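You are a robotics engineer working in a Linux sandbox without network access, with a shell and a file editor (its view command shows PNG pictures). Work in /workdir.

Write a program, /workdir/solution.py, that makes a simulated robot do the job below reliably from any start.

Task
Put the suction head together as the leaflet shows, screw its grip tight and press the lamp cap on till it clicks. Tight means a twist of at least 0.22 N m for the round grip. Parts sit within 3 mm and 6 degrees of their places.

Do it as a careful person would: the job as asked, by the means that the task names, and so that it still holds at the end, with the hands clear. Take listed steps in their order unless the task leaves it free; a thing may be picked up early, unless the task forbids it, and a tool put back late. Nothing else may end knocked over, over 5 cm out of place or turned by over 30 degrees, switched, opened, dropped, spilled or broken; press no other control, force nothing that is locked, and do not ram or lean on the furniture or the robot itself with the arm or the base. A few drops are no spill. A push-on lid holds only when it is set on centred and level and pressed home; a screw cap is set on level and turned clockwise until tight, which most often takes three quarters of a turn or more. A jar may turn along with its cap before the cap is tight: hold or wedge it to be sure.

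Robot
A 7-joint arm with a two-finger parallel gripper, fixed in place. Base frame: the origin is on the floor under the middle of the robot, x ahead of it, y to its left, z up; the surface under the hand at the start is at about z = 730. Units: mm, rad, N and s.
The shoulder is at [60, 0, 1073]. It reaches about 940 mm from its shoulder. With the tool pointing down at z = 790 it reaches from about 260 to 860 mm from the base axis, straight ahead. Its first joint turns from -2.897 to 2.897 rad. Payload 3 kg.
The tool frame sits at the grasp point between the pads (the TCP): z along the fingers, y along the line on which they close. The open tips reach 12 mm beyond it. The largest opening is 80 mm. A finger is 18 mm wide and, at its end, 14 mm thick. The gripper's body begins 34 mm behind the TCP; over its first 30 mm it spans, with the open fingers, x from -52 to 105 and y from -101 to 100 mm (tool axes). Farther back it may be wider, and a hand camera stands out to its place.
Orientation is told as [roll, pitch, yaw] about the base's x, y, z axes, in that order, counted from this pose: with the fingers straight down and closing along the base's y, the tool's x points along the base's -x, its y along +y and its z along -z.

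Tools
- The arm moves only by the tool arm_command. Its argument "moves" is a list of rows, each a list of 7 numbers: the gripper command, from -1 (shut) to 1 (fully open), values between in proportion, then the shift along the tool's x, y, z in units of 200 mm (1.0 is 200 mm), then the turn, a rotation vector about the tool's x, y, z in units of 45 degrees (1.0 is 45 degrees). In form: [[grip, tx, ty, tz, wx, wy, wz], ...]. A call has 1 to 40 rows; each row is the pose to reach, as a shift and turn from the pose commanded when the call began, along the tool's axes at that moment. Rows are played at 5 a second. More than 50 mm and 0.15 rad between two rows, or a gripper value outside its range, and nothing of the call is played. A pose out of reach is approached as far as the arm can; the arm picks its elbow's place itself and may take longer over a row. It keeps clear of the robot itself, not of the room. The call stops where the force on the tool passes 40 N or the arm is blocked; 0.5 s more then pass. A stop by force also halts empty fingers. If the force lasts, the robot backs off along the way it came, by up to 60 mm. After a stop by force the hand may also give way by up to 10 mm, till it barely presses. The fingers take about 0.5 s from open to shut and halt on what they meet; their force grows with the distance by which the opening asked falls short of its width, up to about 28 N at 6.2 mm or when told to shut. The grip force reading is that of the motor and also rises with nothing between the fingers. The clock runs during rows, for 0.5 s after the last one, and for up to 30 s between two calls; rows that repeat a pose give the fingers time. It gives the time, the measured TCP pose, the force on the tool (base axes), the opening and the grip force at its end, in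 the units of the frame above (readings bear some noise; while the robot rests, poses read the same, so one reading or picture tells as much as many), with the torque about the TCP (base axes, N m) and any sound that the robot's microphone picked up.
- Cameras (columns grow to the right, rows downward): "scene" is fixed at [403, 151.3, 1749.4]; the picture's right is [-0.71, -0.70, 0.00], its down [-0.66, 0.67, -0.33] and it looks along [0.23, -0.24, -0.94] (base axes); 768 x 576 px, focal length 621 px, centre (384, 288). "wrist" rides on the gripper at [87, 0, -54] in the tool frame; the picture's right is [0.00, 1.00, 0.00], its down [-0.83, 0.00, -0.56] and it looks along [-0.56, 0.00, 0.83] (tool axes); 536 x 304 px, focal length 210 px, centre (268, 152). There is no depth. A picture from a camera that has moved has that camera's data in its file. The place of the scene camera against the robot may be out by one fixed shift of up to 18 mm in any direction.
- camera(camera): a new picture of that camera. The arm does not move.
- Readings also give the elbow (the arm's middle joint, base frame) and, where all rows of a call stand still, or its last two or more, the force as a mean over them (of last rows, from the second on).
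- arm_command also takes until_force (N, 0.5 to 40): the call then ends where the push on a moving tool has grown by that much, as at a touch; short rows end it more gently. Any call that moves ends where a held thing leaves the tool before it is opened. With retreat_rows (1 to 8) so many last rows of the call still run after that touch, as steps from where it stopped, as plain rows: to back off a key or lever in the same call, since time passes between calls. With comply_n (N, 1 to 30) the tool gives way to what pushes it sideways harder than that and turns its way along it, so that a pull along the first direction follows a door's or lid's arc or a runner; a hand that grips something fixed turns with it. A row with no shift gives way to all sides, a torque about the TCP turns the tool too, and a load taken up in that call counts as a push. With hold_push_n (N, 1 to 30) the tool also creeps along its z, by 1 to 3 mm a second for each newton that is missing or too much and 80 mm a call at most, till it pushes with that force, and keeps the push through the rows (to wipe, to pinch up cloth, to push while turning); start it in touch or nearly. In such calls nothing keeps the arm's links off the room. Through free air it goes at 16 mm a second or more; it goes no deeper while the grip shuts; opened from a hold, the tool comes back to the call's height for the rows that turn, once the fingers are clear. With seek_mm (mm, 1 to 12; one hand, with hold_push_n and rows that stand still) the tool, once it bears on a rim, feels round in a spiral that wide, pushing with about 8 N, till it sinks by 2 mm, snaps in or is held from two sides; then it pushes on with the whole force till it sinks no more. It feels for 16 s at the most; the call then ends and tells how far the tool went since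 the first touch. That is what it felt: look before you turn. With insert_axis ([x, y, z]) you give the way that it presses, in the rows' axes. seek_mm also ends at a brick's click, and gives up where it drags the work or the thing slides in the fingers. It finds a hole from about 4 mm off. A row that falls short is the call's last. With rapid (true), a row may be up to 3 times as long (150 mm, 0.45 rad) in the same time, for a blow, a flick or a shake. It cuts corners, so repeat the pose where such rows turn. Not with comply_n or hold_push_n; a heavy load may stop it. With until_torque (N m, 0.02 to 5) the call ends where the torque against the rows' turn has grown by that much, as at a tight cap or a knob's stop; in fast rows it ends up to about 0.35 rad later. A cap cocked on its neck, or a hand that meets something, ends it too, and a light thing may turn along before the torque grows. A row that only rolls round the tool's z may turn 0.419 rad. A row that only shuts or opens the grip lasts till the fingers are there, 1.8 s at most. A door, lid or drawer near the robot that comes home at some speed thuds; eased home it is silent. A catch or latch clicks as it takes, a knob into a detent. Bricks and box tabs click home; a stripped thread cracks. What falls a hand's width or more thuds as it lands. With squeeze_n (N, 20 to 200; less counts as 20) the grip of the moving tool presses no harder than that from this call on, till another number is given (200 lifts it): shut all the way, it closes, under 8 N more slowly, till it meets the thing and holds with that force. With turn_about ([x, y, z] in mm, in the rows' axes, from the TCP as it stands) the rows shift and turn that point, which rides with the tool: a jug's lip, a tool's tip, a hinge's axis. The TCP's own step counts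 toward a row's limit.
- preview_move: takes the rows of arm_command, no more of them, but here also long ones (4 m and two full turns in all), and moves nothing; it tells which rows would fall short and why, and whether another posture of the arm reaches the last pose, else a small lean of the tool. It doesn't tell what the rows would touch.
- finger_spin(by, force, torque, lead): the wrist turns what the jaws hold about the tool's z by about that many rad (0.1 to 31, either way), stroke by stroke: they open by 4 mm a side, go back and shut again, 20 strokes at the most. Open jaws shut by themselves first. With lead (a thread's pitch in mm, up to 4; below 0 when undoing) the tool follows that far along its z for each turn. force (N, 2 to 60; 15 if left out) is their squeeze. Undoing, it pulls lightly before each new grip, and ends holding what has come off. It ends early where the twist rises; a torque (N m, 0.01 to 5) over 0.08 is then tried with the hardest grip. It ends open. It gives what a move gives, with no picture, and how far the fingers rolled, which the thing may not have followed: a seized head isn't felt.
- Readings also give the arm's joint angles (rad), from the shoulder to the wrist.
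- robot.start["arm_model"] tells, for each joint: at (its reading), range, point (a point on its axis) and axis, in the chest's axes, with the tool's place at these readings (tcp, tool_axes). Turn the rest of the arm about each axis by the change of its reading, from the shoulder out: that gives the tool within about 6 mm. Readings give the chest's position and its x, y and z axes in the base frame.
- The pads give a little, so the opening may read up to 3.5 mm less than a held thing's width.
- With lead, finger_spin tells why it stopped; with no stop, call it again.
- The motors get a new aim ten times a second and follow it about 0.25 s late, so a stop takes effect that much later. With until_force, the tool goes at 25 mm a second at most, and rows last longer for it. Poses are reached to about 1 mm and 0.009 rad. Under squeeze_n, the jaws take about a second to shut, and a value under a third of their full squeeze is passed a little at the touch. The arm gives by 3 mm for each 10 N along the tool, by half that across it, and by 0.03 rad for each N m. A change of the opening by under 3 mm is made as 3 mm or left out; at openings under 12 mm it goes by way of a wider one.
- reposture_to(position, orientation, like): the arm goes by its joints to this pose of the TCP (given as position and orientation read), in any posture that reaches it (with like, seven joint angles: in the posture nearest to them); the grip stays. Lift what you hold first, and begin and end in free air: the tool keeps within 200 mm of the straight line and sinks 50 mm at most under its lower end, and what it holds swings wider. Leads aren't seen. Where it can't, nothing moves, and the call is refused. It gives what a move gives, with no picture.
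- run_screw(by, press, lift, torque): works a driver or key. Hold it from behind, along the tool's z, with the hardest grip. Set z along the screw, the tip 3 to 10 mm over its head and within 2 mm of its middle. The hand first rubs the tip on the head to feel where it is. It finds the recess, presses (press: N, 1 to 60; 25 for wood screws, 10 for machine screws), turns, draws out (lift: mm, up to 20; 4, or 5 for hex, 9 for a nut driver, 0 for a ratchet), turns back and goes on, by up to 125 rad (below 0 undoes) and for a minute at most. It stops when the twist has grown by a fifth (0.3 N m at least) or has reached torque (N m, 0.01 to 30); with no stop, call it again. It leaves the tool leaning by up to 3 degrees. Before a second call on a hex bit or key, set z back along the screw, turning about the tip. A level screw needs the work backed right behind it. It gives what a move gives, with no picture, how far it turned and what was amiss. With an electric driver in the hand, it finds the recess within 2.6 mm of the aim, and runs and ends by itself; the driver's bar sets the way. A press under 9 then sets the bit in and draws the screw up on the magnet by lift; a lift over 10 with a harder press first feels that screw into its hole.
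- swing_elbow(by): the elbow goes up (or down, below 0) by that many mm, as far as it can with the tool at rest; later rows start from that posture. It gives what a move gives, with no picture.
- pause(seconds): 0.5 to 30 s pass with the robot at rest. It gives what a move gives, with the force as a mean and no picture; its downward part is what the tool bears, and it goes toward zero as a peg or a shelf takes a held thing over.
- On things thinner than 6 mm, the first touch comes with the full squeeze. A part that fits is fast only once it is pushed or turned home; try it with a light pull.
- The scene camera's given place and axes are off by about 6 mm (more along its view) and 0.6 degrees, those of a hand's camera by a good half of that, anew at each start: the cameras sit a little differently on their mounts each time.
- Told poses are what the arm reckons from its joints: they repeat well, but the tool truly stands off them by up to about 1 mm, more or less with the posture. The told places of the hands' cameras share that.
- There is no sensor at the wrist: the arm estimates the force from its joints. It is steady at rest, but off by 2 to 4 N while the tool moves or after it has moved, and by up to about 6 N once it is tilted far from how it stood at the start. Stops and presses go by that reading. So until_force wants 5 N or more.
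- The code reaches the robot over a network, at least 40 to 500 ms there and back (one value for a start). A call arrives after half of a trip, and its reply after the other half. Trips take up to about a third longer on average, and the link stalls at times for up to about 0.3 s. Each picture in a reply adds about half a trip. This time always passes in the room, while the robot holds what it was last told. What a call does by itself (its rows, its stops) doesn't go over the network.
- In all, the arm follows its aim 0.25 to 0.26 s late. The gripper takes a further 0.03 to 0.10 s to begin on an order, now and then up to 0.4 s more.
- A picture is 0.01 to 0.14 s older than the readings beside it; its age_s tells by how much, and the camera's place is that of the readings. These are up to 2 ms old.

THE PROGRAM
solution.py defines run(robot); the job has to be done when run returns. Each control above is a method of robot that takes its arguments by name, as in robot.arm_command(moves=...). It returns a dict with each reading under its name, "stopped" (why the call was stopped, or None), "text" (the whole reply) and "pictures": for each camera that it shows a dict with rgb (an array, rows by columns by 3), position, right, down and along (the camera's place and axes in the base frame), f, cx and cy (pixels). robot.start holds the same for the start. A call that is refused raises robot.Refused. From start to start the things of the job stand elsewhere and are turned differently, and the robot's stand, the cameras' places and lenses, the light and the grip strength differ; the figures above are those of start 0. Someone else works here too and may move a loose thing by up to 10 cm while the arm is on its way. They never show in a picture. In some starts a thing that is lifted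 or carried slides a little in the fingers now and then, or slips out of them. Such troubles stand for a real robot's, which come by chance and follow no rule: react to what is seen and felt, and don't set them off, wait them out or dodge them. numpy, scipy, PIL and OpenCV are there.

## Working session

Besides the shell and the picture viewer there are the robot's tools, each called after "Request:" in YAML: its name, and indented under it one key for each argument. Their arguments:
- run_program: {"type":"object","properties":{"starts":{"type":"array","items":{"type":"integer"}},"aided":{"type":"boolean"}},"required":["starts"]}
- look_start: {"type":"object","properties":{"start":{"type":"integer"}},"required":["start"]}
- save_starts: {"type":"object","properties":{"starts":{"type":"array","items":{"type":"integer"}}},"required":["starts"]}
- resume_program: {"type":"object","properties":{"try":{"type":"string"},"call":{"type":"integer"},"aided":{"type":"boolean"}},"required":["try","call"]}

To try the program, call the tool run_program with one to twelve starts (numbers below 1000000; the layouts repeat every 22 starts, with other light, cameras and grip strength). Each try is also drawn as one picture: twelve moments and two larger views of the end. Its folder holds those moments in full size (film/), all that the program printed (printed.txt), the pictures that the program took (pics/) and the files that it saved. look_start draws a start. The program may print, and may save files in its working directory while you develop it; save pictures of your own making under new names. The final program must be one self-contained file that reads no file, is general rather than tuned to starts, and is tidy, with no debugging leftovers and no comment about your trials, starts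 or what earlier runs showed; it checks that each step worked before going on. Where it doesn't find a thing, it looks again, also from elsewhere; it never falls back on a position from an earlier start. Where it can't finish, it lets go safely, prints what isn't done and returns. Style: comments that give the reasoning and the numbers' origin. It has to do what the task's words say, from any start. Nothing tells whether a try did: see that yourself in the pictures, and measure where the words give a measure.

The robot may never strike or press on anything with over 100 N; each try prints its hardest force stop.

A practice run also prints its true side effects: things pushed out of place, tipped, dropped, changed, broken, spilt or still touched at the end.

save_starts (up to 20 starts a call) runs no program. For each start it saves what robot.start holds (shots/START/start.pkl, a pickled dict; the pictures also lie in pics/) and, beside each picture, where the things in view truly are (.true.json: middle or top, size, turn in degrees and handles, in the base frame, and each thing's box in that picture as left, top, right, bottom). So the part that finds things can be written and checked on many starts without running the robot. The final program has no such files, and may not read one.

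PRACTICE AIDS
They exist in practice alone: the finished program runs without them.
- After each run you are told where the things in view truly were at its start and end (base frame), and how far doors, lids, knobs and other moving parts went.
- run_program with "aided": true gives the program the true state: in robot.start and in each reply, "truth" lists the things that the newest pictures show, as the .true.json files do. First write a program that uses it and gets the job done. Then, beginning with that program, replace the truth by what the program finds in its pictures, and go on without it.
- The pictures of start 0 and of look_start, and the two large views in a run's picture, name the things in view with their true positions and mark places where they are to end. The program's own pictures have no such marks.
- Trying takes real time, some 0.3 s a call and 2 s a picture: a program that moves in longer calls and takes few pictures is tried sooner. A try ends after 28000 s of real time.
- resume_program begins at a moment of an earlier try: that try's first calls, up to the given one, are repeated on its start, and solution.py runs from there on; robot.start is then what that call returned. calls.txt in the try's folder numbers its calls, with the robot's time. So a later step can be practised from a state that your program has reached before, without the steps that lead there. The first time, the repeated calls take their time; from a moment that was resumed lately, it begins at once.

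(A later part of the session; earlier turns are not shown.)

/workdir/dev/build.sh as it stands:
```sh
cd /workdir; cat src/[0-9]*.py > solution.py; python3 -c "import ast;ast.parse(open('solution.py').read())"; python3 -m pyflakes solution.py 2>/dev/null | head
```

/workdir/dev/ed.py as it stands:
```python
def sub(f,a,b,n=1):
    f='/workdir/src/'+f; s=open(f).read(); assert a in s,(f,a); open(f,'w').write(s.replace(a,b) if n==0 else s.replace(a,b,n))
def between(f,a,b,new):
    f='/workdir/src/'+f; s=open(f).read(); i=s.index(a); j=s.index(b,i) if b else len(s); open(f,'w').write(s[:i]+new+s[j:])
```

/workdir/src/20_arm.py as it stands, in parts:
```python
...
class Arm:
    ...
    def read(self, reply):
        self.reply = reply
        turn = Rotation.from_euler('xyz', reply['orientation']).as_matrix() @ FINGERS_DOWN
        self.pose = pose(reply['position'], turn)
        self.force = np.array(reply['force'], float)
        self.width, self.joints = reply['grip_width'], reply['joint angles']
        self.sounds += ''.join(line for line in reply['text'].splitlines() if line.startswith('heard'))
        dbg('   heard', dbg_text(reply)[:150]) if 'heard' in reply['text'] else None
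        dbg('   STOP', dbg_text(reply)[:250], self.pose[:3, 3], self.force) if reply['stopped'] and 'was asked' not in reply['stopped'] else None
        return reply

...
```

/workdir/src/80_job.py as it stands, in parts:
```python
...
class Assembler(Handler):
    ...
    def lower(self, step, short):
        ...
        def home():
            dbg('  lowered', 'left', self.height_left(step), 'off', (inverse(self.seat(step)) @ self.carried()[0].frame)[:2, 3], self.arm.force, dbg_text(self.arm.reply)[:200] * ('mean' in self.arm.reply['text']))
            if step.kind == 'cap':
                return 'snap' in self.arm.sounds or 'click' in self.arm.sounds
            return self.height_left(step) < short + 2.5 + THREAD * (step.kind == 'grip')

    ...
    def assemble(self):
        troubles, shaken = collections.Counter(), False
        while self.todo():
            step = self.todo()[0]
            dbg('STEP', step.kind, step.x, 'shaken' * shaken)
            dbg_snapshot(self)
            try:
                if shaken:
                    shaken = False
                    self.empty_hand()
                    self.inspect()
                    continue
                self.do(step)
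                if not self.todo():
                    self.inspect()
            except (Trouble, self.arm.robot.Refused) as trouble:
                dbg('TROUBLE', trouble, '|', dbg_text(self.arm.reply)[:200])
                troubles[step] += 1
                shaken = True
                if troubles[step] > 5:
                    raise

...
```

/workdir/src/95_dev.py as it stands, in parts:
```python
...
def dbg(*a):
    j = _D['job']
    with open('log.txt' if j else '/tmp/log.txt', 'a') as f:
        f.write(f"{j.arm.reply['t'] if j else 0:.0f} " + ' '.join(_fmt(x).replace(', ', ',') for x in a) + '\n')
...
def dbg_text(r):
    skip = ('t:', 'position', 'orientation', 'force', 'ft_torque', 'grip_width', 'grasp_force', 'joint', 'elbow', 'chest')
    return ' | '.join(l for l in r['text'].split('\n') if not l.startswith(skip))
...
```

```bash
cd /workdir; cat > /tmp/e.py <<'E'
exec(open('/workdir/dev/ed.py').read())
sub('20_arm.py',"if reply['stopped'] and 'was asked' not in reply['stopped'] else","if reply['stopped'] and 'asked' not in reply['stopped'] and 'mean' not in reply['text'] else")
sub('20_arm.py',"dbg('   heard', dbg_text(reply)[:150]) if","dbg('   heard', reply.get('heard')) if")
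sub('80_job.py',"dbg_text(self.arm.reply)[:200] * ('mean' in self.arm.reply['text'])","'SEEK' * ('mean' in self.arm.reply['text'])")
sub('80_job.py',"dbg('TROUBLE', trouble, '|', dbg_text(self.arm.reply)[:200])","dbg('TROUBLE', step.kind, str(trouble)[:70])")
E
python3 /tmp/e.py; sh dev/build.sh; cat > dev/sum.sh <<'E'
# usage: sum.sh RUNPREFIX
for d in /workdir/runs/$1*; do echo "== $(basename $d): $(tail -1 $d/log.txt)"; grep -E "TROUBLE|CRASH|Error|SLID|STOP|gone|put down|SEEK|DEV" $d/log.txt | grep -v "STOP.*left the tool" | cut -c1-${2:-130}; done
E
```

```text
(no output)
```

Request:
run_program:
  starts: [24,29,31,32,35,36,38,39,40,41,6,8]

```text
start 24: the program ran to its end; ended at 1322 s after 768 calls; force stops 0; side effects: none; picture: runs/017_start24/film.png
truly, at the start (base frame, mm): dust cup middle [607.0, 323.0, 759.0], turned 38.0 degrees; filter cartridge middle [817.0, 214.0, 765.0], turned -94.0 degrees; motor mount middle [523.0, 5.0, 752.0], turned -175.0 degrees; fan motor middle [682.0, 227.0, 766.0], turned -25.0 degrees; impeller middle [524.0, 210.0, 744.0], turned -5.0 degrees; battery cell middle [636.0, -234.0, 770.0], turned -172.0 degrees; battery cell middle [535.0, -181.0, 770.0], turned -45.0 degrees; battery cell middle [587.0, -403.0, 770.0], turned -180.0 degrees; battery cell middle [630.0, -384.0, 770.0], turned 134.0 degrees; battery cell middle [635.0, -455.0, 770.0], turned -2.0 degrees; contact bar middle [551.0, -274.0, 744.0], turned -45.0 degrees; end panel middle [752.0, 220.0, 780.0], turned -90.0 degrees; end panel middle [752.0, 160.0, 780.0], turned -90.0 degrees; head cover middle [795.0, -99.0, 775.0], turned 89.0 degrees; round grip middle [714.0, -240.0, 764.0], turned -10.0 degrees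; lamp cap middle [492.0, -188.0, 736.0], turned -170.0 degrees
truly, at the end (base frame, mm): end panel middle [640.0, -168.0, 790.0], turned -90.0 degrees; end panel middle [640.0, 68.0, 790.0], turned -90.0 degrees; head cover middle [640.0, -49.0, 799.0], turned -90.0 degrees; round grip middle [640.0, -37.0, 856.0], turned -3.0 degrees; lamp cap middle [492.0, -188.0, 736.0], turned -170.0 degrees; suction head chassis middle [640.0, -50.0, 793.0], turned -90.0 degrees; suction head kit board middle [660.0, -50.0, 742.0], turned -90.0 degrees
Stopped: the cap cannot be reached. Not done: cap

start 29: the program ran to its end; ended at 1235 s after 708 calls; force stops 0; side effects: none; picture: runs/017_start29/film.png
truly, at the start (base frame, mm): dust cup middle [513.0, 166.0, 759.0], turned 130.0 degrees; filter cartridge middle [839.0, 272.0, 757.0], turned -22.0 degrees; motor mount middle [548.0, 378.0, 752.0], turned -58.0 degrees; fan motor middle [747.0, 356.0, 766.0], turned -34.0 degrees; impeller middle [519.0, 292.0, 744.0], turned -142.0 degrees; battery cell middle [553.0, -85.0, 770.0], turned -45.0 degrees; battery cell middle [536.0, -351.0, 770.0], turned -127.0 degrees; battery cell middle [622.0, -191.0, 770.0], turned -22.0 degrees; battery cell middle [660.0, -334.0, 770.0], turned -90.0 degrees; battery cell middle [550.0, -499.0, 763.0], turned -31.0 degrees; contact bar middle [513.0, -239.0, 744.0], turned 53.0 degrees; end panel middle [752.0, 270.0, 780.0], turned -90.0 degrees; end panel middle [752.0, 210.0, 780.0], turned -90.0 degrees; head cover middle [762.0, 13.0, 775.0], turned 93.0 degrees; round grip middle [765.0, -224.0, 764.0], turned 164.0 degrees; lamp cap middle [556.0, -134.0, 744.0], turned 127.0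 degrees
truly, at the end (base frame, mm): end panel middle [640.0, -118.0, 790.0], turned -90.0 degrees; end panel middle [640.0, 118.0, 790.0], turned -90.0 degrees; head cover middle [640.0, 0.0, 799.0], turned -90.0 degrees; round grip middle [640.0, 13.0, 856.0], turned 154.0 degrees; lamp cap middle [640.0, -75.0, 837.0], turned 152.0 degrees; suction head chassis middle [640.0, 0.0, 793.0], turned -90.0 degrees; suction head kit board middle [660.0, 0.0, 742.0], turned -90.0 degrees; suction head leaflet middle [942.0, -107.0, 863.0], turned -89.0 degrees

start 31: the program ran to its end; ended at 1130 s after 690 calls; force stops 0; side effects: none; picture: runs/017_start31/film.png
truly, at the start (base frame, mm): dust cup middle [609.0, 301.0, 759.0], turned 61.0 degrees; filter cartridge middle [840.0, 176.0, 757.0], turned 27.0 degrees; motor mount middle [525.0, 158.0, 752.0], turned 25.0 degrees; fan motor middle [814.0, 268.0, 766.0], turned 129.0 degrees; impeller middle [515.0, 311.0, 744.0], turned -80.0 degrees; battery cell middle [636.0, -323.0, 770.0], turned 178.0 degrees; battery cell middle [509.0, -123.0, 770.0], turned -128.0 degrees; battery cell middle [518.0, -329.0, 770.0], turned 128.0 degrees; battery cell middle [556.0, -332.0, 770.0], turned -120.0 degrees; battery cell middle [542.0, -547.0, 763.0], turned 50.0 degrees; contact bar middle [565.0, -411.0, 744.0], turned -51.0 degrees; end panel middle [752.0, 220.0, 780.0], turned -90.0 degrees; end panel middle [752.0, 160.0, 780.0], turned -90.0 degrees; head cover middle [765.0, -70.0, 775.0], turned -90.0 degrees; round grip middle [778.0, -288.0, 764.0], turned 105.0 degrees; lamp cap middle [525.0, -276.0, 744.0], turned -139.0 degrees
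truly, at the end (base frame, mm): end panel middle [640.0, -167.0, 790.0], turned -90.0 degrees; end panel middle [640.0, 68.0, 790.0], turned -90.0 degrees; head cover middle [640.0, -49.0, 799.0], turned -90.0 degrees; round grip middle [640.0, -37.0, 856.0], turned 98.0 degrees; lamp cap middle [640.0, -124.0, 837.0], turned -105.0 degrees; suction head chassis middle [640.0, -50.0, 793.0], turned -90.0 degrees; suction head kit board middle [660.0, -50.0, 742.0], turned -90.0 degrees; suction head leaflet middle [935.0, -172.0, 863.0], turned -89.0 degrees

start 32: the program ran to its end; ended at 1219 s after 892 calls; force stops 0; side effects: none; picture: runs/017_start32/film.png
truly, at the start (base frame, mm): dust cup middle [596.0, 346.0, 759.0], turned 22.0 degrees; filter cartridge middle [620.0, 241.0, 765.0], turned 75.0 degrees; motor mount middle [548.0, 283.0, 752.0], turned 17.0 degrees; fan motor middle [768.0, 295.0, 766.0], turned -135.0 degrees; impeller middle [497.0, 106.0, 744.0], turned -119.0 degrees; battery cell middle [547.0, -414.0, 770.0], turned 124.0 degrees; battery cell middle [533.0, -189.0, 770.0], turned 60.0 degrees; battery cell middle [543.0, -68.0, 770.0], turned 132.0 degrees; battery cell middle [501.0, -320.0, 770.0], turned 152.0 degrees; battery cell middle [633.0, -479.0, 763.0], turned 41.0 degrees; contact bar middle [595.0, -290.0, 744.0], turned -90.0 degrees; end panel middle [752.0, 220.0, 780.0], turned -90.0 degrees; end panel middle [752.0, 160.0, 780.0], turned -90.0 degrees; head cover middle [765.0, -70.0, 775.0], turned -90.0 degrees; round grip middle [754.0, -246.0, 764.0], turned 139.0 degrees; lamp cap middle [555.0, -255.0, 744.0], turned 95.0 degrees
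truly, at the end (base frame, mm): end panel middle [640.0, -168.0, 790.0], turned -90.0 degrees; end panel middle [640.0, 68.0, 790.0], turned -90.0 degrees; head cover middle [640.0, -49.0, 799.0], turned -90.0 degrees; round grip middle [639.0, -37.0, 856.0], turned 142.0 degrees; lamp cap middle [640.0, -124.0, 837.0], turned 125.0 degrees; suction head chassis middle [639.0, -50.0, 793.0], turned -90.0 degrees; suction head kit board middle [660.0, -50.0, 742.0], turned -90.0 degrees; suction head leaflet middle [946.0, -64.0, 863.0], turned -90.0 degrees

start 35: the program ran to its end; ended at 412 s after 234 calls; force stops 0; side effects: none; picture: runs/017_start35/film.png
truly, at the start (base frame, mm): dust cup middle [519.0, 182.0, 759.0], turned -164.0 degrees; filter cartridge middle [704.0, 434.0, 765.0], turned 145.0 degrees; motor mount middle [529.0, 284.0, 752.0], turned -116.0 degrees; fan motor middle [788.0, 431.0, 766.0], turned -87.0 degrees; impeller middle [603.0, 408.0, 744.0], turned 6.0 degrees; battery cell middle [543.0, 8.0, 770.0], turned 92.0 degrees; battery cell middle [549.0, -79.0, 770.0], turned 177.0 degrees; battery cell middle [491.0, -54.0, 763.0], turned 35.0 degrees; battery cell middle [543.0, 52.0, 770.0], turned -50.0 degrees; battery cell middle [660.0, -282.0, 770.0], turned -90.0 degrees; contact bar middle [569.0, -145.0, 744.0], turned 169.0 degrees; end panel middle [752.0, 370.0, 780.0], turned -90.0 degrees; end panel middle [752.0, 310.0, 780.0], turned -90.0 degrees; head cover middle [770.0, 165.0, 775.0], turned 73.0 degrees; round grip middle [769.0, -113.0, 764.0], turned -168.0 degrees; lamp cap middle [635.0, -219.0, 744.0], turned 147.0 degrees
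truly, at the end (base frame, mm): dust cup middle [640.0, 186.0, 773.0], turned -158.0 degrees; filter cartridge middle [704.0, 434.0, 765.0], turned 145.0 degrees; motor mount middle [640.0, 140.0, 766.0], turned -102.0 degrees; fan motor middle [788.0, 431.0, 766.0], turned -87.0 degrees; battery cell middle [543.0, 8.0, 770.0], turned 92.0 degrees; battery cell middle [549.0, -79.0, 770.0], turned 177.0 degrees; battery cell middle [491.0, -54.0, 763.0], turned 35.0 degrees; battery cell middle [543.0, 52.0, 770.0], turned -50.0 degrees; battery cell middle [660.0, -282.0, 770.0], turned -90.0 degrees; contact bar middle [569.0, -145.0, 744.0], turned 169.0 degrees; end panel middle [752.0, 370.0, 780.0], turned -90.0 degrees; end panel middle [752.0, 310.0, 780.0], turned -90.0 degrees; head cover middle [770.0, 165.0, 775.0], turned 73.0 degrees; round grip middle [769.0, -113.0, 764.0], turned -168.0 degrees; lamp cap middle [635.0, -219.0, 744.0], turned 148.0 degrees; suction head chassis middle [640.0, 100.0, 793.0], turned -90.0 degrees
Stopped: the motor cannot be reached. Not done: motor, filter, impeller, cell, cell, cell, cell, cell, bar, panel, panel, cover, grip, cap

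start 36: the program ran to its end; ended at 1636 s after 1083 calls; force stops 0; side effects: none; picture: runs/017_start36/film.png
truly, at the start (base frame, mm): dust cup middle [540.0, 183.0, 759.0], turned -16.0 degrees; filter cartridge middle [723.0, 308.0, 765.0], turned 74.0 degrees; motor mount middle [578.0, 317.0, 752.0], turned 175.0 degrees; fan motor middle [663.0, 261.0, 766.0], turned 163.0 degrees; impeller middle [534.0, 90.0, 744.0], turned -164.0 degrees; battery cell middle [467.0, -20.0, 739.0], turned 90.0 degrees; battery cell middle [467.0, -191.0, 739.0], turned -90.0 degrees; battery cell middle [534.0, -187.0, 770.0], turned 69.0 degrees; battery cell middle [506.0, -338.0, 770.0], turned 126.0 degrees; battery cell middle [660.0, -382.0, 770.0], turned -90.0 degrees; contact bar middle [581.0, -263.0, 744.0], turned 17.0 degrees; end panel middle [752.0, 270.0, 780.0], turned -90.0 degrees; end panel middle [752.0, 210.0, 780.0], turned -90.0 degrees; head cover middle [789.0, -27.0, 775.0], turned -84.0 degrees; round grip middle [726.0, -211.0, 764.0], turned -129.0 degrees; lamp cap middle [572.0, -328.0, 744.0], turned 80.0 degrees
truly, at the end (base frame, mm): end panel middle [640.0, -118.0, 790.0], turned -90.0 degrees; end panel middle [639.0, 118.0, 790.0], turned -90.0 degrees; head cover middle [640.0, 0.0, 799.0], turned -90.0 degrees; round grip middle [640.0, 13.0, 856.0], turned -125.0 degrees; lamp cap middle [640.0, -75.0, 837.0], turned 98.0 degrees; suction head chassis middle [640.0, 0.0, 793.0], turned -90.0 degrees; suction head kit board middle [660.0, 0.0, 742.0], turned -90.0 degrees; suction head leaflet middle [943.0, -70.0, 863.0], turned -90.0 degrees

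start 38: the program ran to its end; ended at 1241 s after 871 calls; force stops 0; side effects: none; picture: runs/017_start38/film.png
truly, at the start (base frame, mm): dust cup middle [545.0, 310.0, 759.0], turned 89.0 degrees; filter cartridge middle [808.0, 394.0, 765.0], turned 45.0 degrees; motor mount middle [513.0, 372.0, 752.0], turned 27.0 degrees; fan motor middle [671.0, 263.0, 766.0], turned 67.0 degrees; impeller middle [596.0, 374.0, 744.0], turned 82.0 degrees; battery cell middle [519.0, -263.0, 770.0], turned -45.0 degrees; battery cell middle [580.0, -123.0, 770.0], turned 42.0 degrees; battery cell middle [507.0, -181.0, 770.0], turned -35.0 degrees; battery cell middle [518.0, -309.0, 770.0], turned 30.0 degrees; battery cell middle [631.0, -403.0, 739.0], turned -180.0 degrees; contact bar middle [534.0, -19.0, 744.0], turned -79.0 degrees; end panel middle [752.0, 320.0, 780.0], turned -90.0 degrees; end panel middle [752.0, 260.0, 780.0], turned -90.0 degrees; head cover middle [765.0, 30.0, 775.0], turned -90.0 degrees; round grip middle [733.0, -181.0, 764.0], turned 56.0 degrees; lamp cap middle [560.0, -247.0, 744.0], turned 7.0 degrees
truly, at the end (base frame, mm): dust cup middle [641.0, 137.0, 773.0], turned 80.0 degrees; filter cartridge middle [641.0, 137.0, 783.0], turned 67.0 degrees; motor mount middle [640.0, 92.0, 766.0], turned 37.0 degrees; fan motor middle [640.0, 92.0, 784.0], turned 96.0 degrees; impeller middle [639.0, 91.0, 800.0], turned 101.0 degrees; battery cell middle [640.0, 0.0, 784.0], turned -1.0 degrees; battery cell middle [640.0, 42.0, 784.0], turned 121.0 degrees; battery cell middle [640.0, 21.0, 784.0], turned 51.0 degrees; battery cell middle [640.0, -21.0, 784.0], turned 117.0 degrees; battery cell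 middle [640.0, -42.0, 784.0], turned -55.0 degrees; contact bar middle [534.0, -19.0, 744.0], turned -79.0 degrees; end panel middle [752.0, 320.0, 780.0], turned -90.0 degrees; end panel middle [752.0, 260.0, 780.0], turned -90.0 degrees; head cover middle [765.0, 30.0, 775.0], turned -90.0 degrees; round grip middle [733.0, -181.0, 764.0], turned 56.0 degrees; suction head chassis middle [640.0, 50.0, 793.0], turned -90.0 degrees
Stopped: the bar cannot be reached. Not done: bar, panel, panel, cover, grip, cap

start 39: the program ran to its end; ended at 1460 s after 1183 calls; force stops 0; side effects: none; picture: runs/017_start39/film.png
truly, at the start (base frame, mm): dust cup middle [210.0, 548.0, 756.0], turned 172.0 degrees; filter cartridge middle [426.0, 800.0, 765.0], turned -5.0 degrees; motor mount middle [209.0, 689.0, 752.0], turned -52.0 degrees; fan motor middle [345.0, 660.0, 766.0], turned -144.0 degrees; impeller middle [338.0, 481.0, 744.0], turned 93.0 degrees; battery cell middle [637.0, 183.0, 770.0], turned 161.0 degrees; battery cell middle [579.0, 214.0, 770.0], turned 128.0 degrees; battery cell middle [667.0, 112.0, 770.0], turned -124.0 degrees; battery cell middle [716.0, 179.0, 770.0], turned 149.0 degrees; battery cell middle [816.0, 69.0, 763.0], turned 97.0 degrees; contact bar middle [661.0, 251.0, 744.0], turned -45.0 degrees; end panel middle [412.0, 723.0, 780.0], turned -45.0 degrees; end panel middle [454.0, 680.0, 780.0], turned -45.0 degrees; head cover middle [626.0, 527.0, 775.0], turned -45.0 degrees; round grip middle [817.0, 397.0, 764.0], turned -127.0 degrees; lamp cap middle [507.0, 312.0, 744.0], turned 80.0 degrees
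truly, at the end (base frame, mm): dust cup middle [462.0, 515.0, 773.0], turned -115.0 degrees; filter cartridge middle [462.0, 515.0, 783.0], turned -175.0 degrees; motor mount middle [495.0, 482.0, 766.0], turned -35.0 degrees; fan motor middle [495.0, 482.0, 784.0], turned -56.0 degrees; impeller middle [495.0, 483.0, 800.0], turned 140.0 degrees; battery cell middle [544.0, 432.0, 784.0], turned 64.0 degrees; battery cell middle [529.0, 447.0, 784.0], turned -138.0 degrees; battery cell middle [588.0, 387.0, 784.0], turned 164.0 degrees; battery cell middle [558.0, 417.0, 784.0], turned -117.0 degrees; battery cell middle [573.0, 402.0, 784.0], turned -162.0 degrees; contact bar middle [576.0, 317.0, 752.0], turned 19.0 degrees; end panel middle [412.0, 723.0, 780.0], turned -45.0 degrees; end panel middle [454.0, 680.0, 780.0], turned -45.0 degrees; head cover middle [626.0, 527.0, 775.0], turned -45.0 degrees; round grip middle [817.0, 397.0, 764.0], turned -127.0 degrees; lamp cap middle [507.0, 312.0, 744.0], turned 80.0 degrees
Stopped: no bar is to be found. Not done: bar, panel, panel, cover, grip, cap

start 40: the program ran to its end; ended at 301 s after 234 calls; force stops 0; side effects: none; picture: runs/017_start40/film.png
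truly, at the start (base frame, mm): dust cup middle [589.0, 176.0, 759.0], turned -116.0 degrees; filter cartridge middle [741.0, 436.0, 765.0], turned -149.0 degrees; motor mount middle [589.0, 481.0, 752.0], turned -50.0 degrees; fan motor middle [849.0, 410.0, 766.0], turned 157.0 degrees; impeller middle [575.0, 245.0, 744.0], turned 45.0 degrees; battery cell middle [640.0, -229.0, 770.0], turned -17.0 degrees; battery cell middle [606.0, -187.0, 770.0], turned -144.0 degrees; battery cell middle [510.0, -101.0, 739.0], turned -90.0 degrees; battery cell middle [581.0, -242.0, 770.0], turned 133.0 degrees; battery cell middle [675.0, -276.0, 770.0], turned 67.0 degrees; contact bar middle [645.0, -140.0, 744.0], turned -90.0 degrees; end panel middle [802.0, 370.0, 780.0], turned -90.0 degrees; end panel middle [802.0, 310.0, 780.0], turned -90.0 degrees; head cover middle [819.0, 136.0, 775.0], turned 82.0 degrees; round grip middle [849.0, -48.0, 764.0], turned -138.0 degrees; lamp cap middle [560.0, -35.0, 744.0], turned 56.0 degrees
truly, at the end (base frame, mm): dust cup middle [690.0, 187.0, 773.0], turned -120.0 degrees; filter cartridge middle [741.0, 436.0, 765.0], turned -149.0 degrees; motor mount middle [690.0, 141.0, 766.0], turned -26.0 degrees; fan motor middle [849.0, 410.0, 766.0], turned 157.0 degrees; impeller middle [575.0, 245.0, 744.0], turned 45.0 degrees; battery cell middle [640.0, -229.0, 770.0], turned -17.0 degrees; battery cell middle [606.0, -187.0, 770.0], turned -144.0 degrees; battery cell middle [510.0, -101.0, 739.0], turned -90.0 degrees; battery cell middle [581.0, -242.0, 770.0], turned 133.0 degrees; battery cell middle [675.0, -276.0, 770.0], turned 67.0 degrees; contact bar middle [645.0, -140.0, 744.0], turned -90.0 degrees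; end panel middle [802.0, 370.0, 780.0], turned -90.0 degrees; end panel middle [802.0, 310.0, 780.0], turned -90.0 degrees; head cover middle [819.0, 136.0, 775.0], turned 82.0 degrees; round grip middle [849.0, -48.0, 764.0], turned -138.0 degrees; lamp cap middle [560.0, -35.0, 744.0], turned 56.0 degrees
Stopped: the motor cannot be reached. Not done: motor, filter, impeller, cell, cell, cell, cell, cell, bar, panel, panel, cover, grip, cap

start 41: the program ran to its end; ended at 1127 s after 873 calls; force stops 0; side effects: none; picture: runs/017_start41/film.png
truly, at the start (base frame, mm): dust cup middle [518.0, 229.0, 759.0], turned -132.0 degrees; filter cartridge middle [657.0, 202.0, 765.0], turned 145.0 degrees; motor mount middle [600.0, 348.0, 752.0], turned 22.0 degrees; fan motor middle [761.0, 275.0, 766.0], turned -77.0 degrees; impeller middle [559.0, 137.0, 744.0], turned -70.0 degrees; battery cell middle [565.0, -378.0, 770.0], turned -161.0 degrees; battery cell middle [467.0, -167.0, 739.0], turned 89.0 degrees; battery cell middle [536.0, -149.0, 770.0], turned -129.0 degrees; battery cell middle [558.0, -278.0, 770.0], turned 16.0 degrees; battery cell middle [745.0, -537.0, 763.0], turned -67.0 degrees; contact bar middle [519.0, -335.0, 744.0], turned -177.0 degrees; end panel middle [752.0, 220.0, 780.0], turned -90.0 degrees; end panel middle [752.0, 160.0, 780.0], turned -90.0 degrees; head cover middle [781.0, -1.0, 775.0], turned -101.0 degrees; round grip middle [797.0, -205.0, 764.0], turned 92.0 degrees; lamp cap middle [517.0, -292.0, 744.0], turned -114.0 degrees
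truly, at the end (base frame, mm): end panel middle [640.0, -168.0, 790.0], turned -89.0 degrees; end panel middle [640.0, 68.0, 790.0], turned -90.0 degrees; head cover middle [640.0, -49.0, 799.0], turned -90.0 degrees; round grip middle [640.0, -37.0, 856.0], turned 84.0 degrees; lamp cap middle [639.0, -124.0, 837.0], turned -79.0 degrees; suction head chassis middle [640.0, -50.0, 793.0], turned -90.0 degrees; suction head kit board middle [660.0, -50.0, 742.0], turned -90.0 degrees; suction head leaflet middle [943.0, -120.0, 863.0], turned -90.0 degrees

start 6: the program ran to its end; ended at 1587 s after 885 calls; force stops 0; side effects: none; picture: runs/017_start6/film.png
truly, at the start (base frame, mm): dust cup middle [506.0, 20.0, 759.0], turned -171.0 degrees; filter cartridge middle [739.0, 306.0, 765.0], turned -85.0 degrees; motor mount middle [488.0, 156.0, 749.0], turned 43.0 degrees; fan motor middle [647.0, 162.0, 766.0], turned -125.0 degrees; impeller middle [516.0, 253.0, 744.0], turned -166.0 degrees; battery cell middle [589.0, -329.0, 770.0], turned -117.0 degrees; battery cell middle [516.0, -405.0, 770.0], turned -36.0 degrees; battery cell middle [528.0, -58.0, 770.0], turned 72.0 degrees; battery cell middle [458.0, -300.0, 739.0], turned 89.0 degrees; battery cell middle [660.0, -432.0, 770.0], turned -90.0 degrees; contact bar middle [518.0, -243.0, 744.0], turned -54.0 degrees; end panel middle [752.0, 220.0, 780.0], turned -90.0 degrees; end panel middle [752.0, 160.0, 780.0], turned -90.0 degrees; head cover middle [765.0, -70.0, 775.0], turned -90.0 degrees; round grip middle [744.0, -248.0, 764.0], turned -45.0 degrees; lamp cap middle [597.0, -234.0, 744.0], turned 92.0 degrees
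truly, at the end (base frame, mm): end panel middle [640.0, -168.0, 790.0], turned -90.0 degrees; end panel middle [641.0, 68.0, 790.0], turned -90.0 degrees; head cover middle [641.0, -49.0, 799.0], turned -90.0 degrees; round grip middle [640.0, -37.0, 856.0], turned -37.0 degrees; lamp cap middle [641.0, -124.0, 837.0], turned 79.0 degrees; suction head chassis middle [640.0, -50.0, 793.0], turned -90.0 degrees; suction head kit board middle [660.0, -50.0, 742.0], turned -90.0 degrees; suction head leaflet middle [939.0, -134.0, 863.0], turned -91.0 degrees

start 8: the program ran to its end; ended at 1155 s after 876 calls; force stops 0; side effects: none; picture: runs/017_start8/film.png
truly, at the start (base frame, mm): dust cup middle [587.0, 223.0, 759.0], turned 39.0 degrees; filter cartridge middle [731.0, 354.0, 765.0], turned -95.0 degrees; motor mount middle [563.0, 365.0, 752.0], turned 114.0 degrees; fan motor middle [783.0, 336.0, 766.0], turned 40.0 degrees; impeller middle [493.0, 242.0, 742.0], turned 1.0 degrees; battery cell middle [551.0, -354.0, 770.0], turned 149.0 degrees; battery cell middle [512.0, -211.0, 770.0], turned 125.0 degrees; battery cell middle [557.0, -276.0, 770.0], turned 175.0 degrees; battery cell middle [597.0, -271.0, 770.0], turned 46.0 degrees; battery cell middle [588.0, -479.0, 763.0], turned 107.0 degrees; contact bar middle [507.0, 4.0, 744.0], turned 73.0 degrees; end panel middle [752.0, 270.0, 780.0], turned -90.0 degrees; end panel middle [752.0, 210.0, 780.0], turned -90.0 degrees; head cover middle [765.0, -20.0, 775.0], turned -90.0 degrees; round grip middle [794.0, -229.0, 764.0], turned -88.0 degrees; lamp cap middle [520.0, -293.0, 744.0], turned 90.0 degrees
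truly, at the end (base frame, mm): end panel middle [650.0, -129.0, 790.0], turned -92.0 degrees; end panel middle [656.0, 107.0, 790.0], turned -91.0 degrees; head cover middle [654.0, -10.0, 799.0], turned -91.0 degrees; round grip middle [654.0, 2.0, 856.0], turned -93.0 degrees; lamp cap middle [652.0, -85.0, 837.0], turned 117.0 degrees; suction head chassis middle [653.0, -11.0, 793.0], turned -92.0 degrees; suction head kit board middle [660.0, 0.0, 742.0], turned -90.0 degrees; suction head leaflet middle [947.0, -58.0, 863.0], turned -90.0 degrees
```

```bash
cd /workdir; sh dev/sum.sh 017
```

```text
== 017_start24: 1322 END real 2032.86 todo 1
229  put down motor@[581.2,331.3,765.2]/0 yaw 60.00 tilt 0.00
1112 TROUBLE cap the cap cannot be reached
1151 TROUBLE cap the cap cannot be reached
1191 TROUBLE cap the cap cannot be reached
1230 TROUBLE cap the cap cannot be reached
1270 TROUBLE cap the cap cannot be reached
1310 TROUBLE cap the cap cannot be reached
== 017_start29: 1235 END real 1915.46 todo 0
== 017_start31: 1130 END real 1787.52 todo 0
== 017_start32: 1219 END real 1952.54 todo 0
341 TROUBLE cell stopped in row 4: the held thing left the tool; the commanded pose is 
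663  put down cell@[540.5,211.0,769.7]/0 yaw 90.00 tilt 37.50
795   held [-0.63,-0.09,0.0]r[0.0,-0.1,0.0] 0.67 slid [-0.82,-0.0,0.25]r[-0.0,0.7,-0.0] 0.80 -0.01 SLID
838 TROUBLE panel stopped in row 6: the held thing left the tool; the commanded pose is 
982   lowered left 0.14 off [-0.12,-0.07] [-0.2,0.7,0.1] SEEK
== 017_start35: 412 END real 656.51 todo 14
206 TROUBLE motor the motor cannot be reached
243 TROUBLE motor the motor cannot be reached
281 TROUBLE motor the motor cannot be reached
320 TROUBLE motor the motor cannot be reached
358 TROUBLE motor the motor cannot be reached
397 TROUBLE motor the motor cannot be reached
== 017_start36: 1636 END real 2516.75 todo 0
480  put down cell@[542.0,260.6,746.7]/90 yaw 60.00 tilt 37.50
542  put down cell@[542.0,260.6,746.8]/90 yaw 90.00 tilt 0.00
599  put down cell@[542.0,260.6,770.6]/0 yaw 90.00 tilt 37.50
691  put down cell@[542.0,260.6,746.9]/90 yaw 90.00 tilt 7.50
738  put down cell@[542.0,260.6,770.6]/0 yaw 90.00 tilt 37.50
948 TROUBLE cell the cell cannot be got into the jaws the right way up
1084   held [0.17,-0.02,0.01]r[-0.0,0.0,0.0] 0.68 slid [2.18,0.0,-0.44]r[-0.0,-3.9,-0.0] 0.83 -0.02 SLID
1084  put down cell@[542.0,260.6,753.9]/104 yaw 90.00 tilt 50.00
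1147  put down cell@[542.0,260.6,770.5]/0 yaw 90.00 tilt 37.50
1603   held [0.61,0.0,0.03]r[0.0,0.0,-0.0] 0.58 slid [0.47,0.0,0.39]r[0.0,-0.2,0.0] 0.69 0.07 SLID
== 017_start38: 1241 END real 1866.88 todo 6
114   held [-0.13,0.02,-0.01]r[-0.0,-0.0,-0.0] 0.20 slid [0.19,0.0,2.08]r[0.0,0.5,-0.0] 0.72 0.07 SLID
504   held [-0.1,0.0,-0.08]r[-0.0,0.1,-0.0] 0.33 slid [-1.68,0.0,1.78]r[0.0,-2.6,0.0] 0.73 -0.01 SLID
507  put down cell@[541.0,310.6,746.3]/90 yaw 60.00 tilt 2.50
555   held [-0.36,0.01,0.01]r[-0.0,0.0,-0.0] 0.23 slid [1.17,0.0,3.4]r[-0.0,4.9,0.0] 0.46 0.11 SLID
555  put down cell@[541.0,310.6,746.2]/90 yaw 90.00 tilt 5.00
605  put down cell@[541.0,310.6,770.0]/0 yaw 90.00 tilt 37.50
787 TROUBLE cell the cell cannot be got into the jaws the right way up
955   held [0.2,-0.03,0.01]r[0.0,0.0,0.0] 0.15 slid [-0.15,-0.0,1.5]r[0.0,0.1,0.0] 0.55 -0.03 SLID
964  put down cell@[541.0,310.6,751.3]/100 yaw 90.00 tilt 50.00
1026  put down cell@[541.0,310.6,770.0]/0 yaw 90.00 tilt 37.50
1103 TROUBLE bar the bar cannot be reached
1129 TROUBLE bar the bar cannot be reached
1155 TROUBLE bar the bar cannot be reached
1182 TROUBLE bar the bar cannot be reached
1209 TROUBLE bar the bar cannot be reached
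1235 TROUBLE bar the bar cannot be reached
== 017_start39: 1460 END real 1982.16 todo 6
152 TROUBLE cup stopped in row 7: the held thing left the tool; the commanded pose is 
230  put down cup@[240.9,594.7,763.1]/10 yaw 120.00 tilt 35.00
356   held [0.1,0.02,0.0]r[0.0,0.0,0.0] 0.12 slid [0.01,0.0,4.16]r[0.0,-0.1,0.0] 0.61 0.07 SLID
396  put down filter@[255.0,580.6,766.3]/0 yaw 90.00 tilt 30.00
660 TROUBLE cell stopped in row 4: the held thing left the tool; the commanded pose is 
781  put down cell@[269.2,566.4,747.6]/90 yaw 120.00 tilt 0.00
840  put down cell@[269.2,566.4,771.4]/0 yaw 120.00 tilt 45.00
924 TROUBLE bar stopped in row 7: the held thing left the tool; the commanded pose is 
1027 TROUBLE bar no bar is to be found
1129 TROUBLE bar no bar is to be found
1238 TROUBLE bar no bar is to be found
1346 TROUBLE bar no bar is to be found
1455 TROUBLE bar no bar is to be found
== 017_start40: 301 END real 455.05 todo 14
162 TROUBLE motor the motor cannot be reached
187 TROUBLE motor the motor cannot be reached
213 TROUBLE motor the motor cannot be reached
237 TROUBLE motor the motor cannot be reached
262 TROUBLE motor the motor cannot be reached
293 TROUBLE motor the motor cannot be reached
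== 017_start41: 1127 END real 1840.09 todo 0
452  put down cell@[537.6,209.1,770.1]/0 yaw 60.00 tilt 30.00
457 TROUBLE cell stopped in row 21: the held thing left the tool; the commanded pose is
532  put down cell@[537.3,249.1,746.3]/90 yaw 90.00 tilt 7.50
583  put down cell@[537.3,249.1,770.1]/0 yaw 90.00 tilt 37.50
679  put down cell@[537.6,209.1,770.1]/0 yaw 90.00 tilt 37.50
758   held [0.83,-0.0,0.06]r[0.0,-0.1,0.0] 0.56 slid [-0.44,0.0,2.93]r[-0.0,-0.2,-0.0] 0.80 0.02 SLID
809   held [-0.48,-0.03,0.0]r[0.0,-0.1,0.0] 0.76 slid [0.29,0.0,0.52]r[0.0,1.7,0.0] 0.87 0.01 SLID
== 017_start6: 1587 END real 2419.81 todo 0
142   held [-0.2,0.02,-0.02]r[-0.0,-0.0,-0.0] 0.18 slid [-0.08,0.0,1.65]r[-0.0,-1.8,-0.0] 0.81 0.06 SLID
308 TROUBLE filter stopped in row 10: the held thing left the tool; the commanded pose is
410  put down filter@[621.0,331.5,754.4]/90 yaw 60.00 tilt 22.50
472  put down filter@[621.0,331.5,767.3]/10 yaw 90.00 tilt 50.00
590   held [0.16,0.01,0.01]r[-0.0,-0.0,-0.0] 0.22 slid [0.82,0.0,2.11]r[-0.0,0.4,0.0] 0.73 0.13 SLID
910  put down cell@[540.8,211.6,746.3]/90 yaw 90.00 tilt 0.00
982  put down cell@[540.8,211.6,770.0]/0 yaw 90.00 tilt 37.50
== 017_start8: 1155 END real 1922.55 todo 0
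384 TROUBLE cell stopped in row 4: the held thing left the tool; the commanded pose is 
625 TROUBLE bar stopped in row 4: the held thing left the tool; the commanded pose is 
827   held [0.3,-0.02,-0.0]r[-0.0,0.0,-0.0] 0.28 slid [0.26,0.0,2.77]r[-0.0,0.2,0.0] 0.64 0.13 SLID
1058 TROUBLE grip the grip does not get tight
```

```bash
cd /workdir && ls && wc -l src/*.py && ls runs | tail -30 && cat dev/build.sh
```

```text
dev
pics
runs
shots
solution.py
src
start0
tab.py
   153 src/10_base.py
   147 src/20_arm.py
    44 src/25_colours.py
   223 src/30_shapes.py
   108 src/35_models.py
   182 src/40_fit.py
   270 src/50_find.py
   167 src/60_plan.py
   220 src/70_shop.py
   403 src/80_job.py
    87 src/95_dev.py
  2004 total
012_start1
012_start15
012_start21
012_start3
012_start4
012_start5
012_start6
012_start8
013_start21
014_start1
014_start11
014_start12
014_start20
015_start1
015_start11
015_start12
015_start20
016_start11
017_start24
017_start29
017_start31
017_start32
017_start35
017_start36
017_start38
017_start39
017_start40
017_start41
017_start6
017_start8
cd /workdir; cat src/[0-9]*.py > solution.py; python3 -c "import ast;ast.parse(open('solution.py').read())"; python3 -m pyflakes solution.py 2>/dev/null | head
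```

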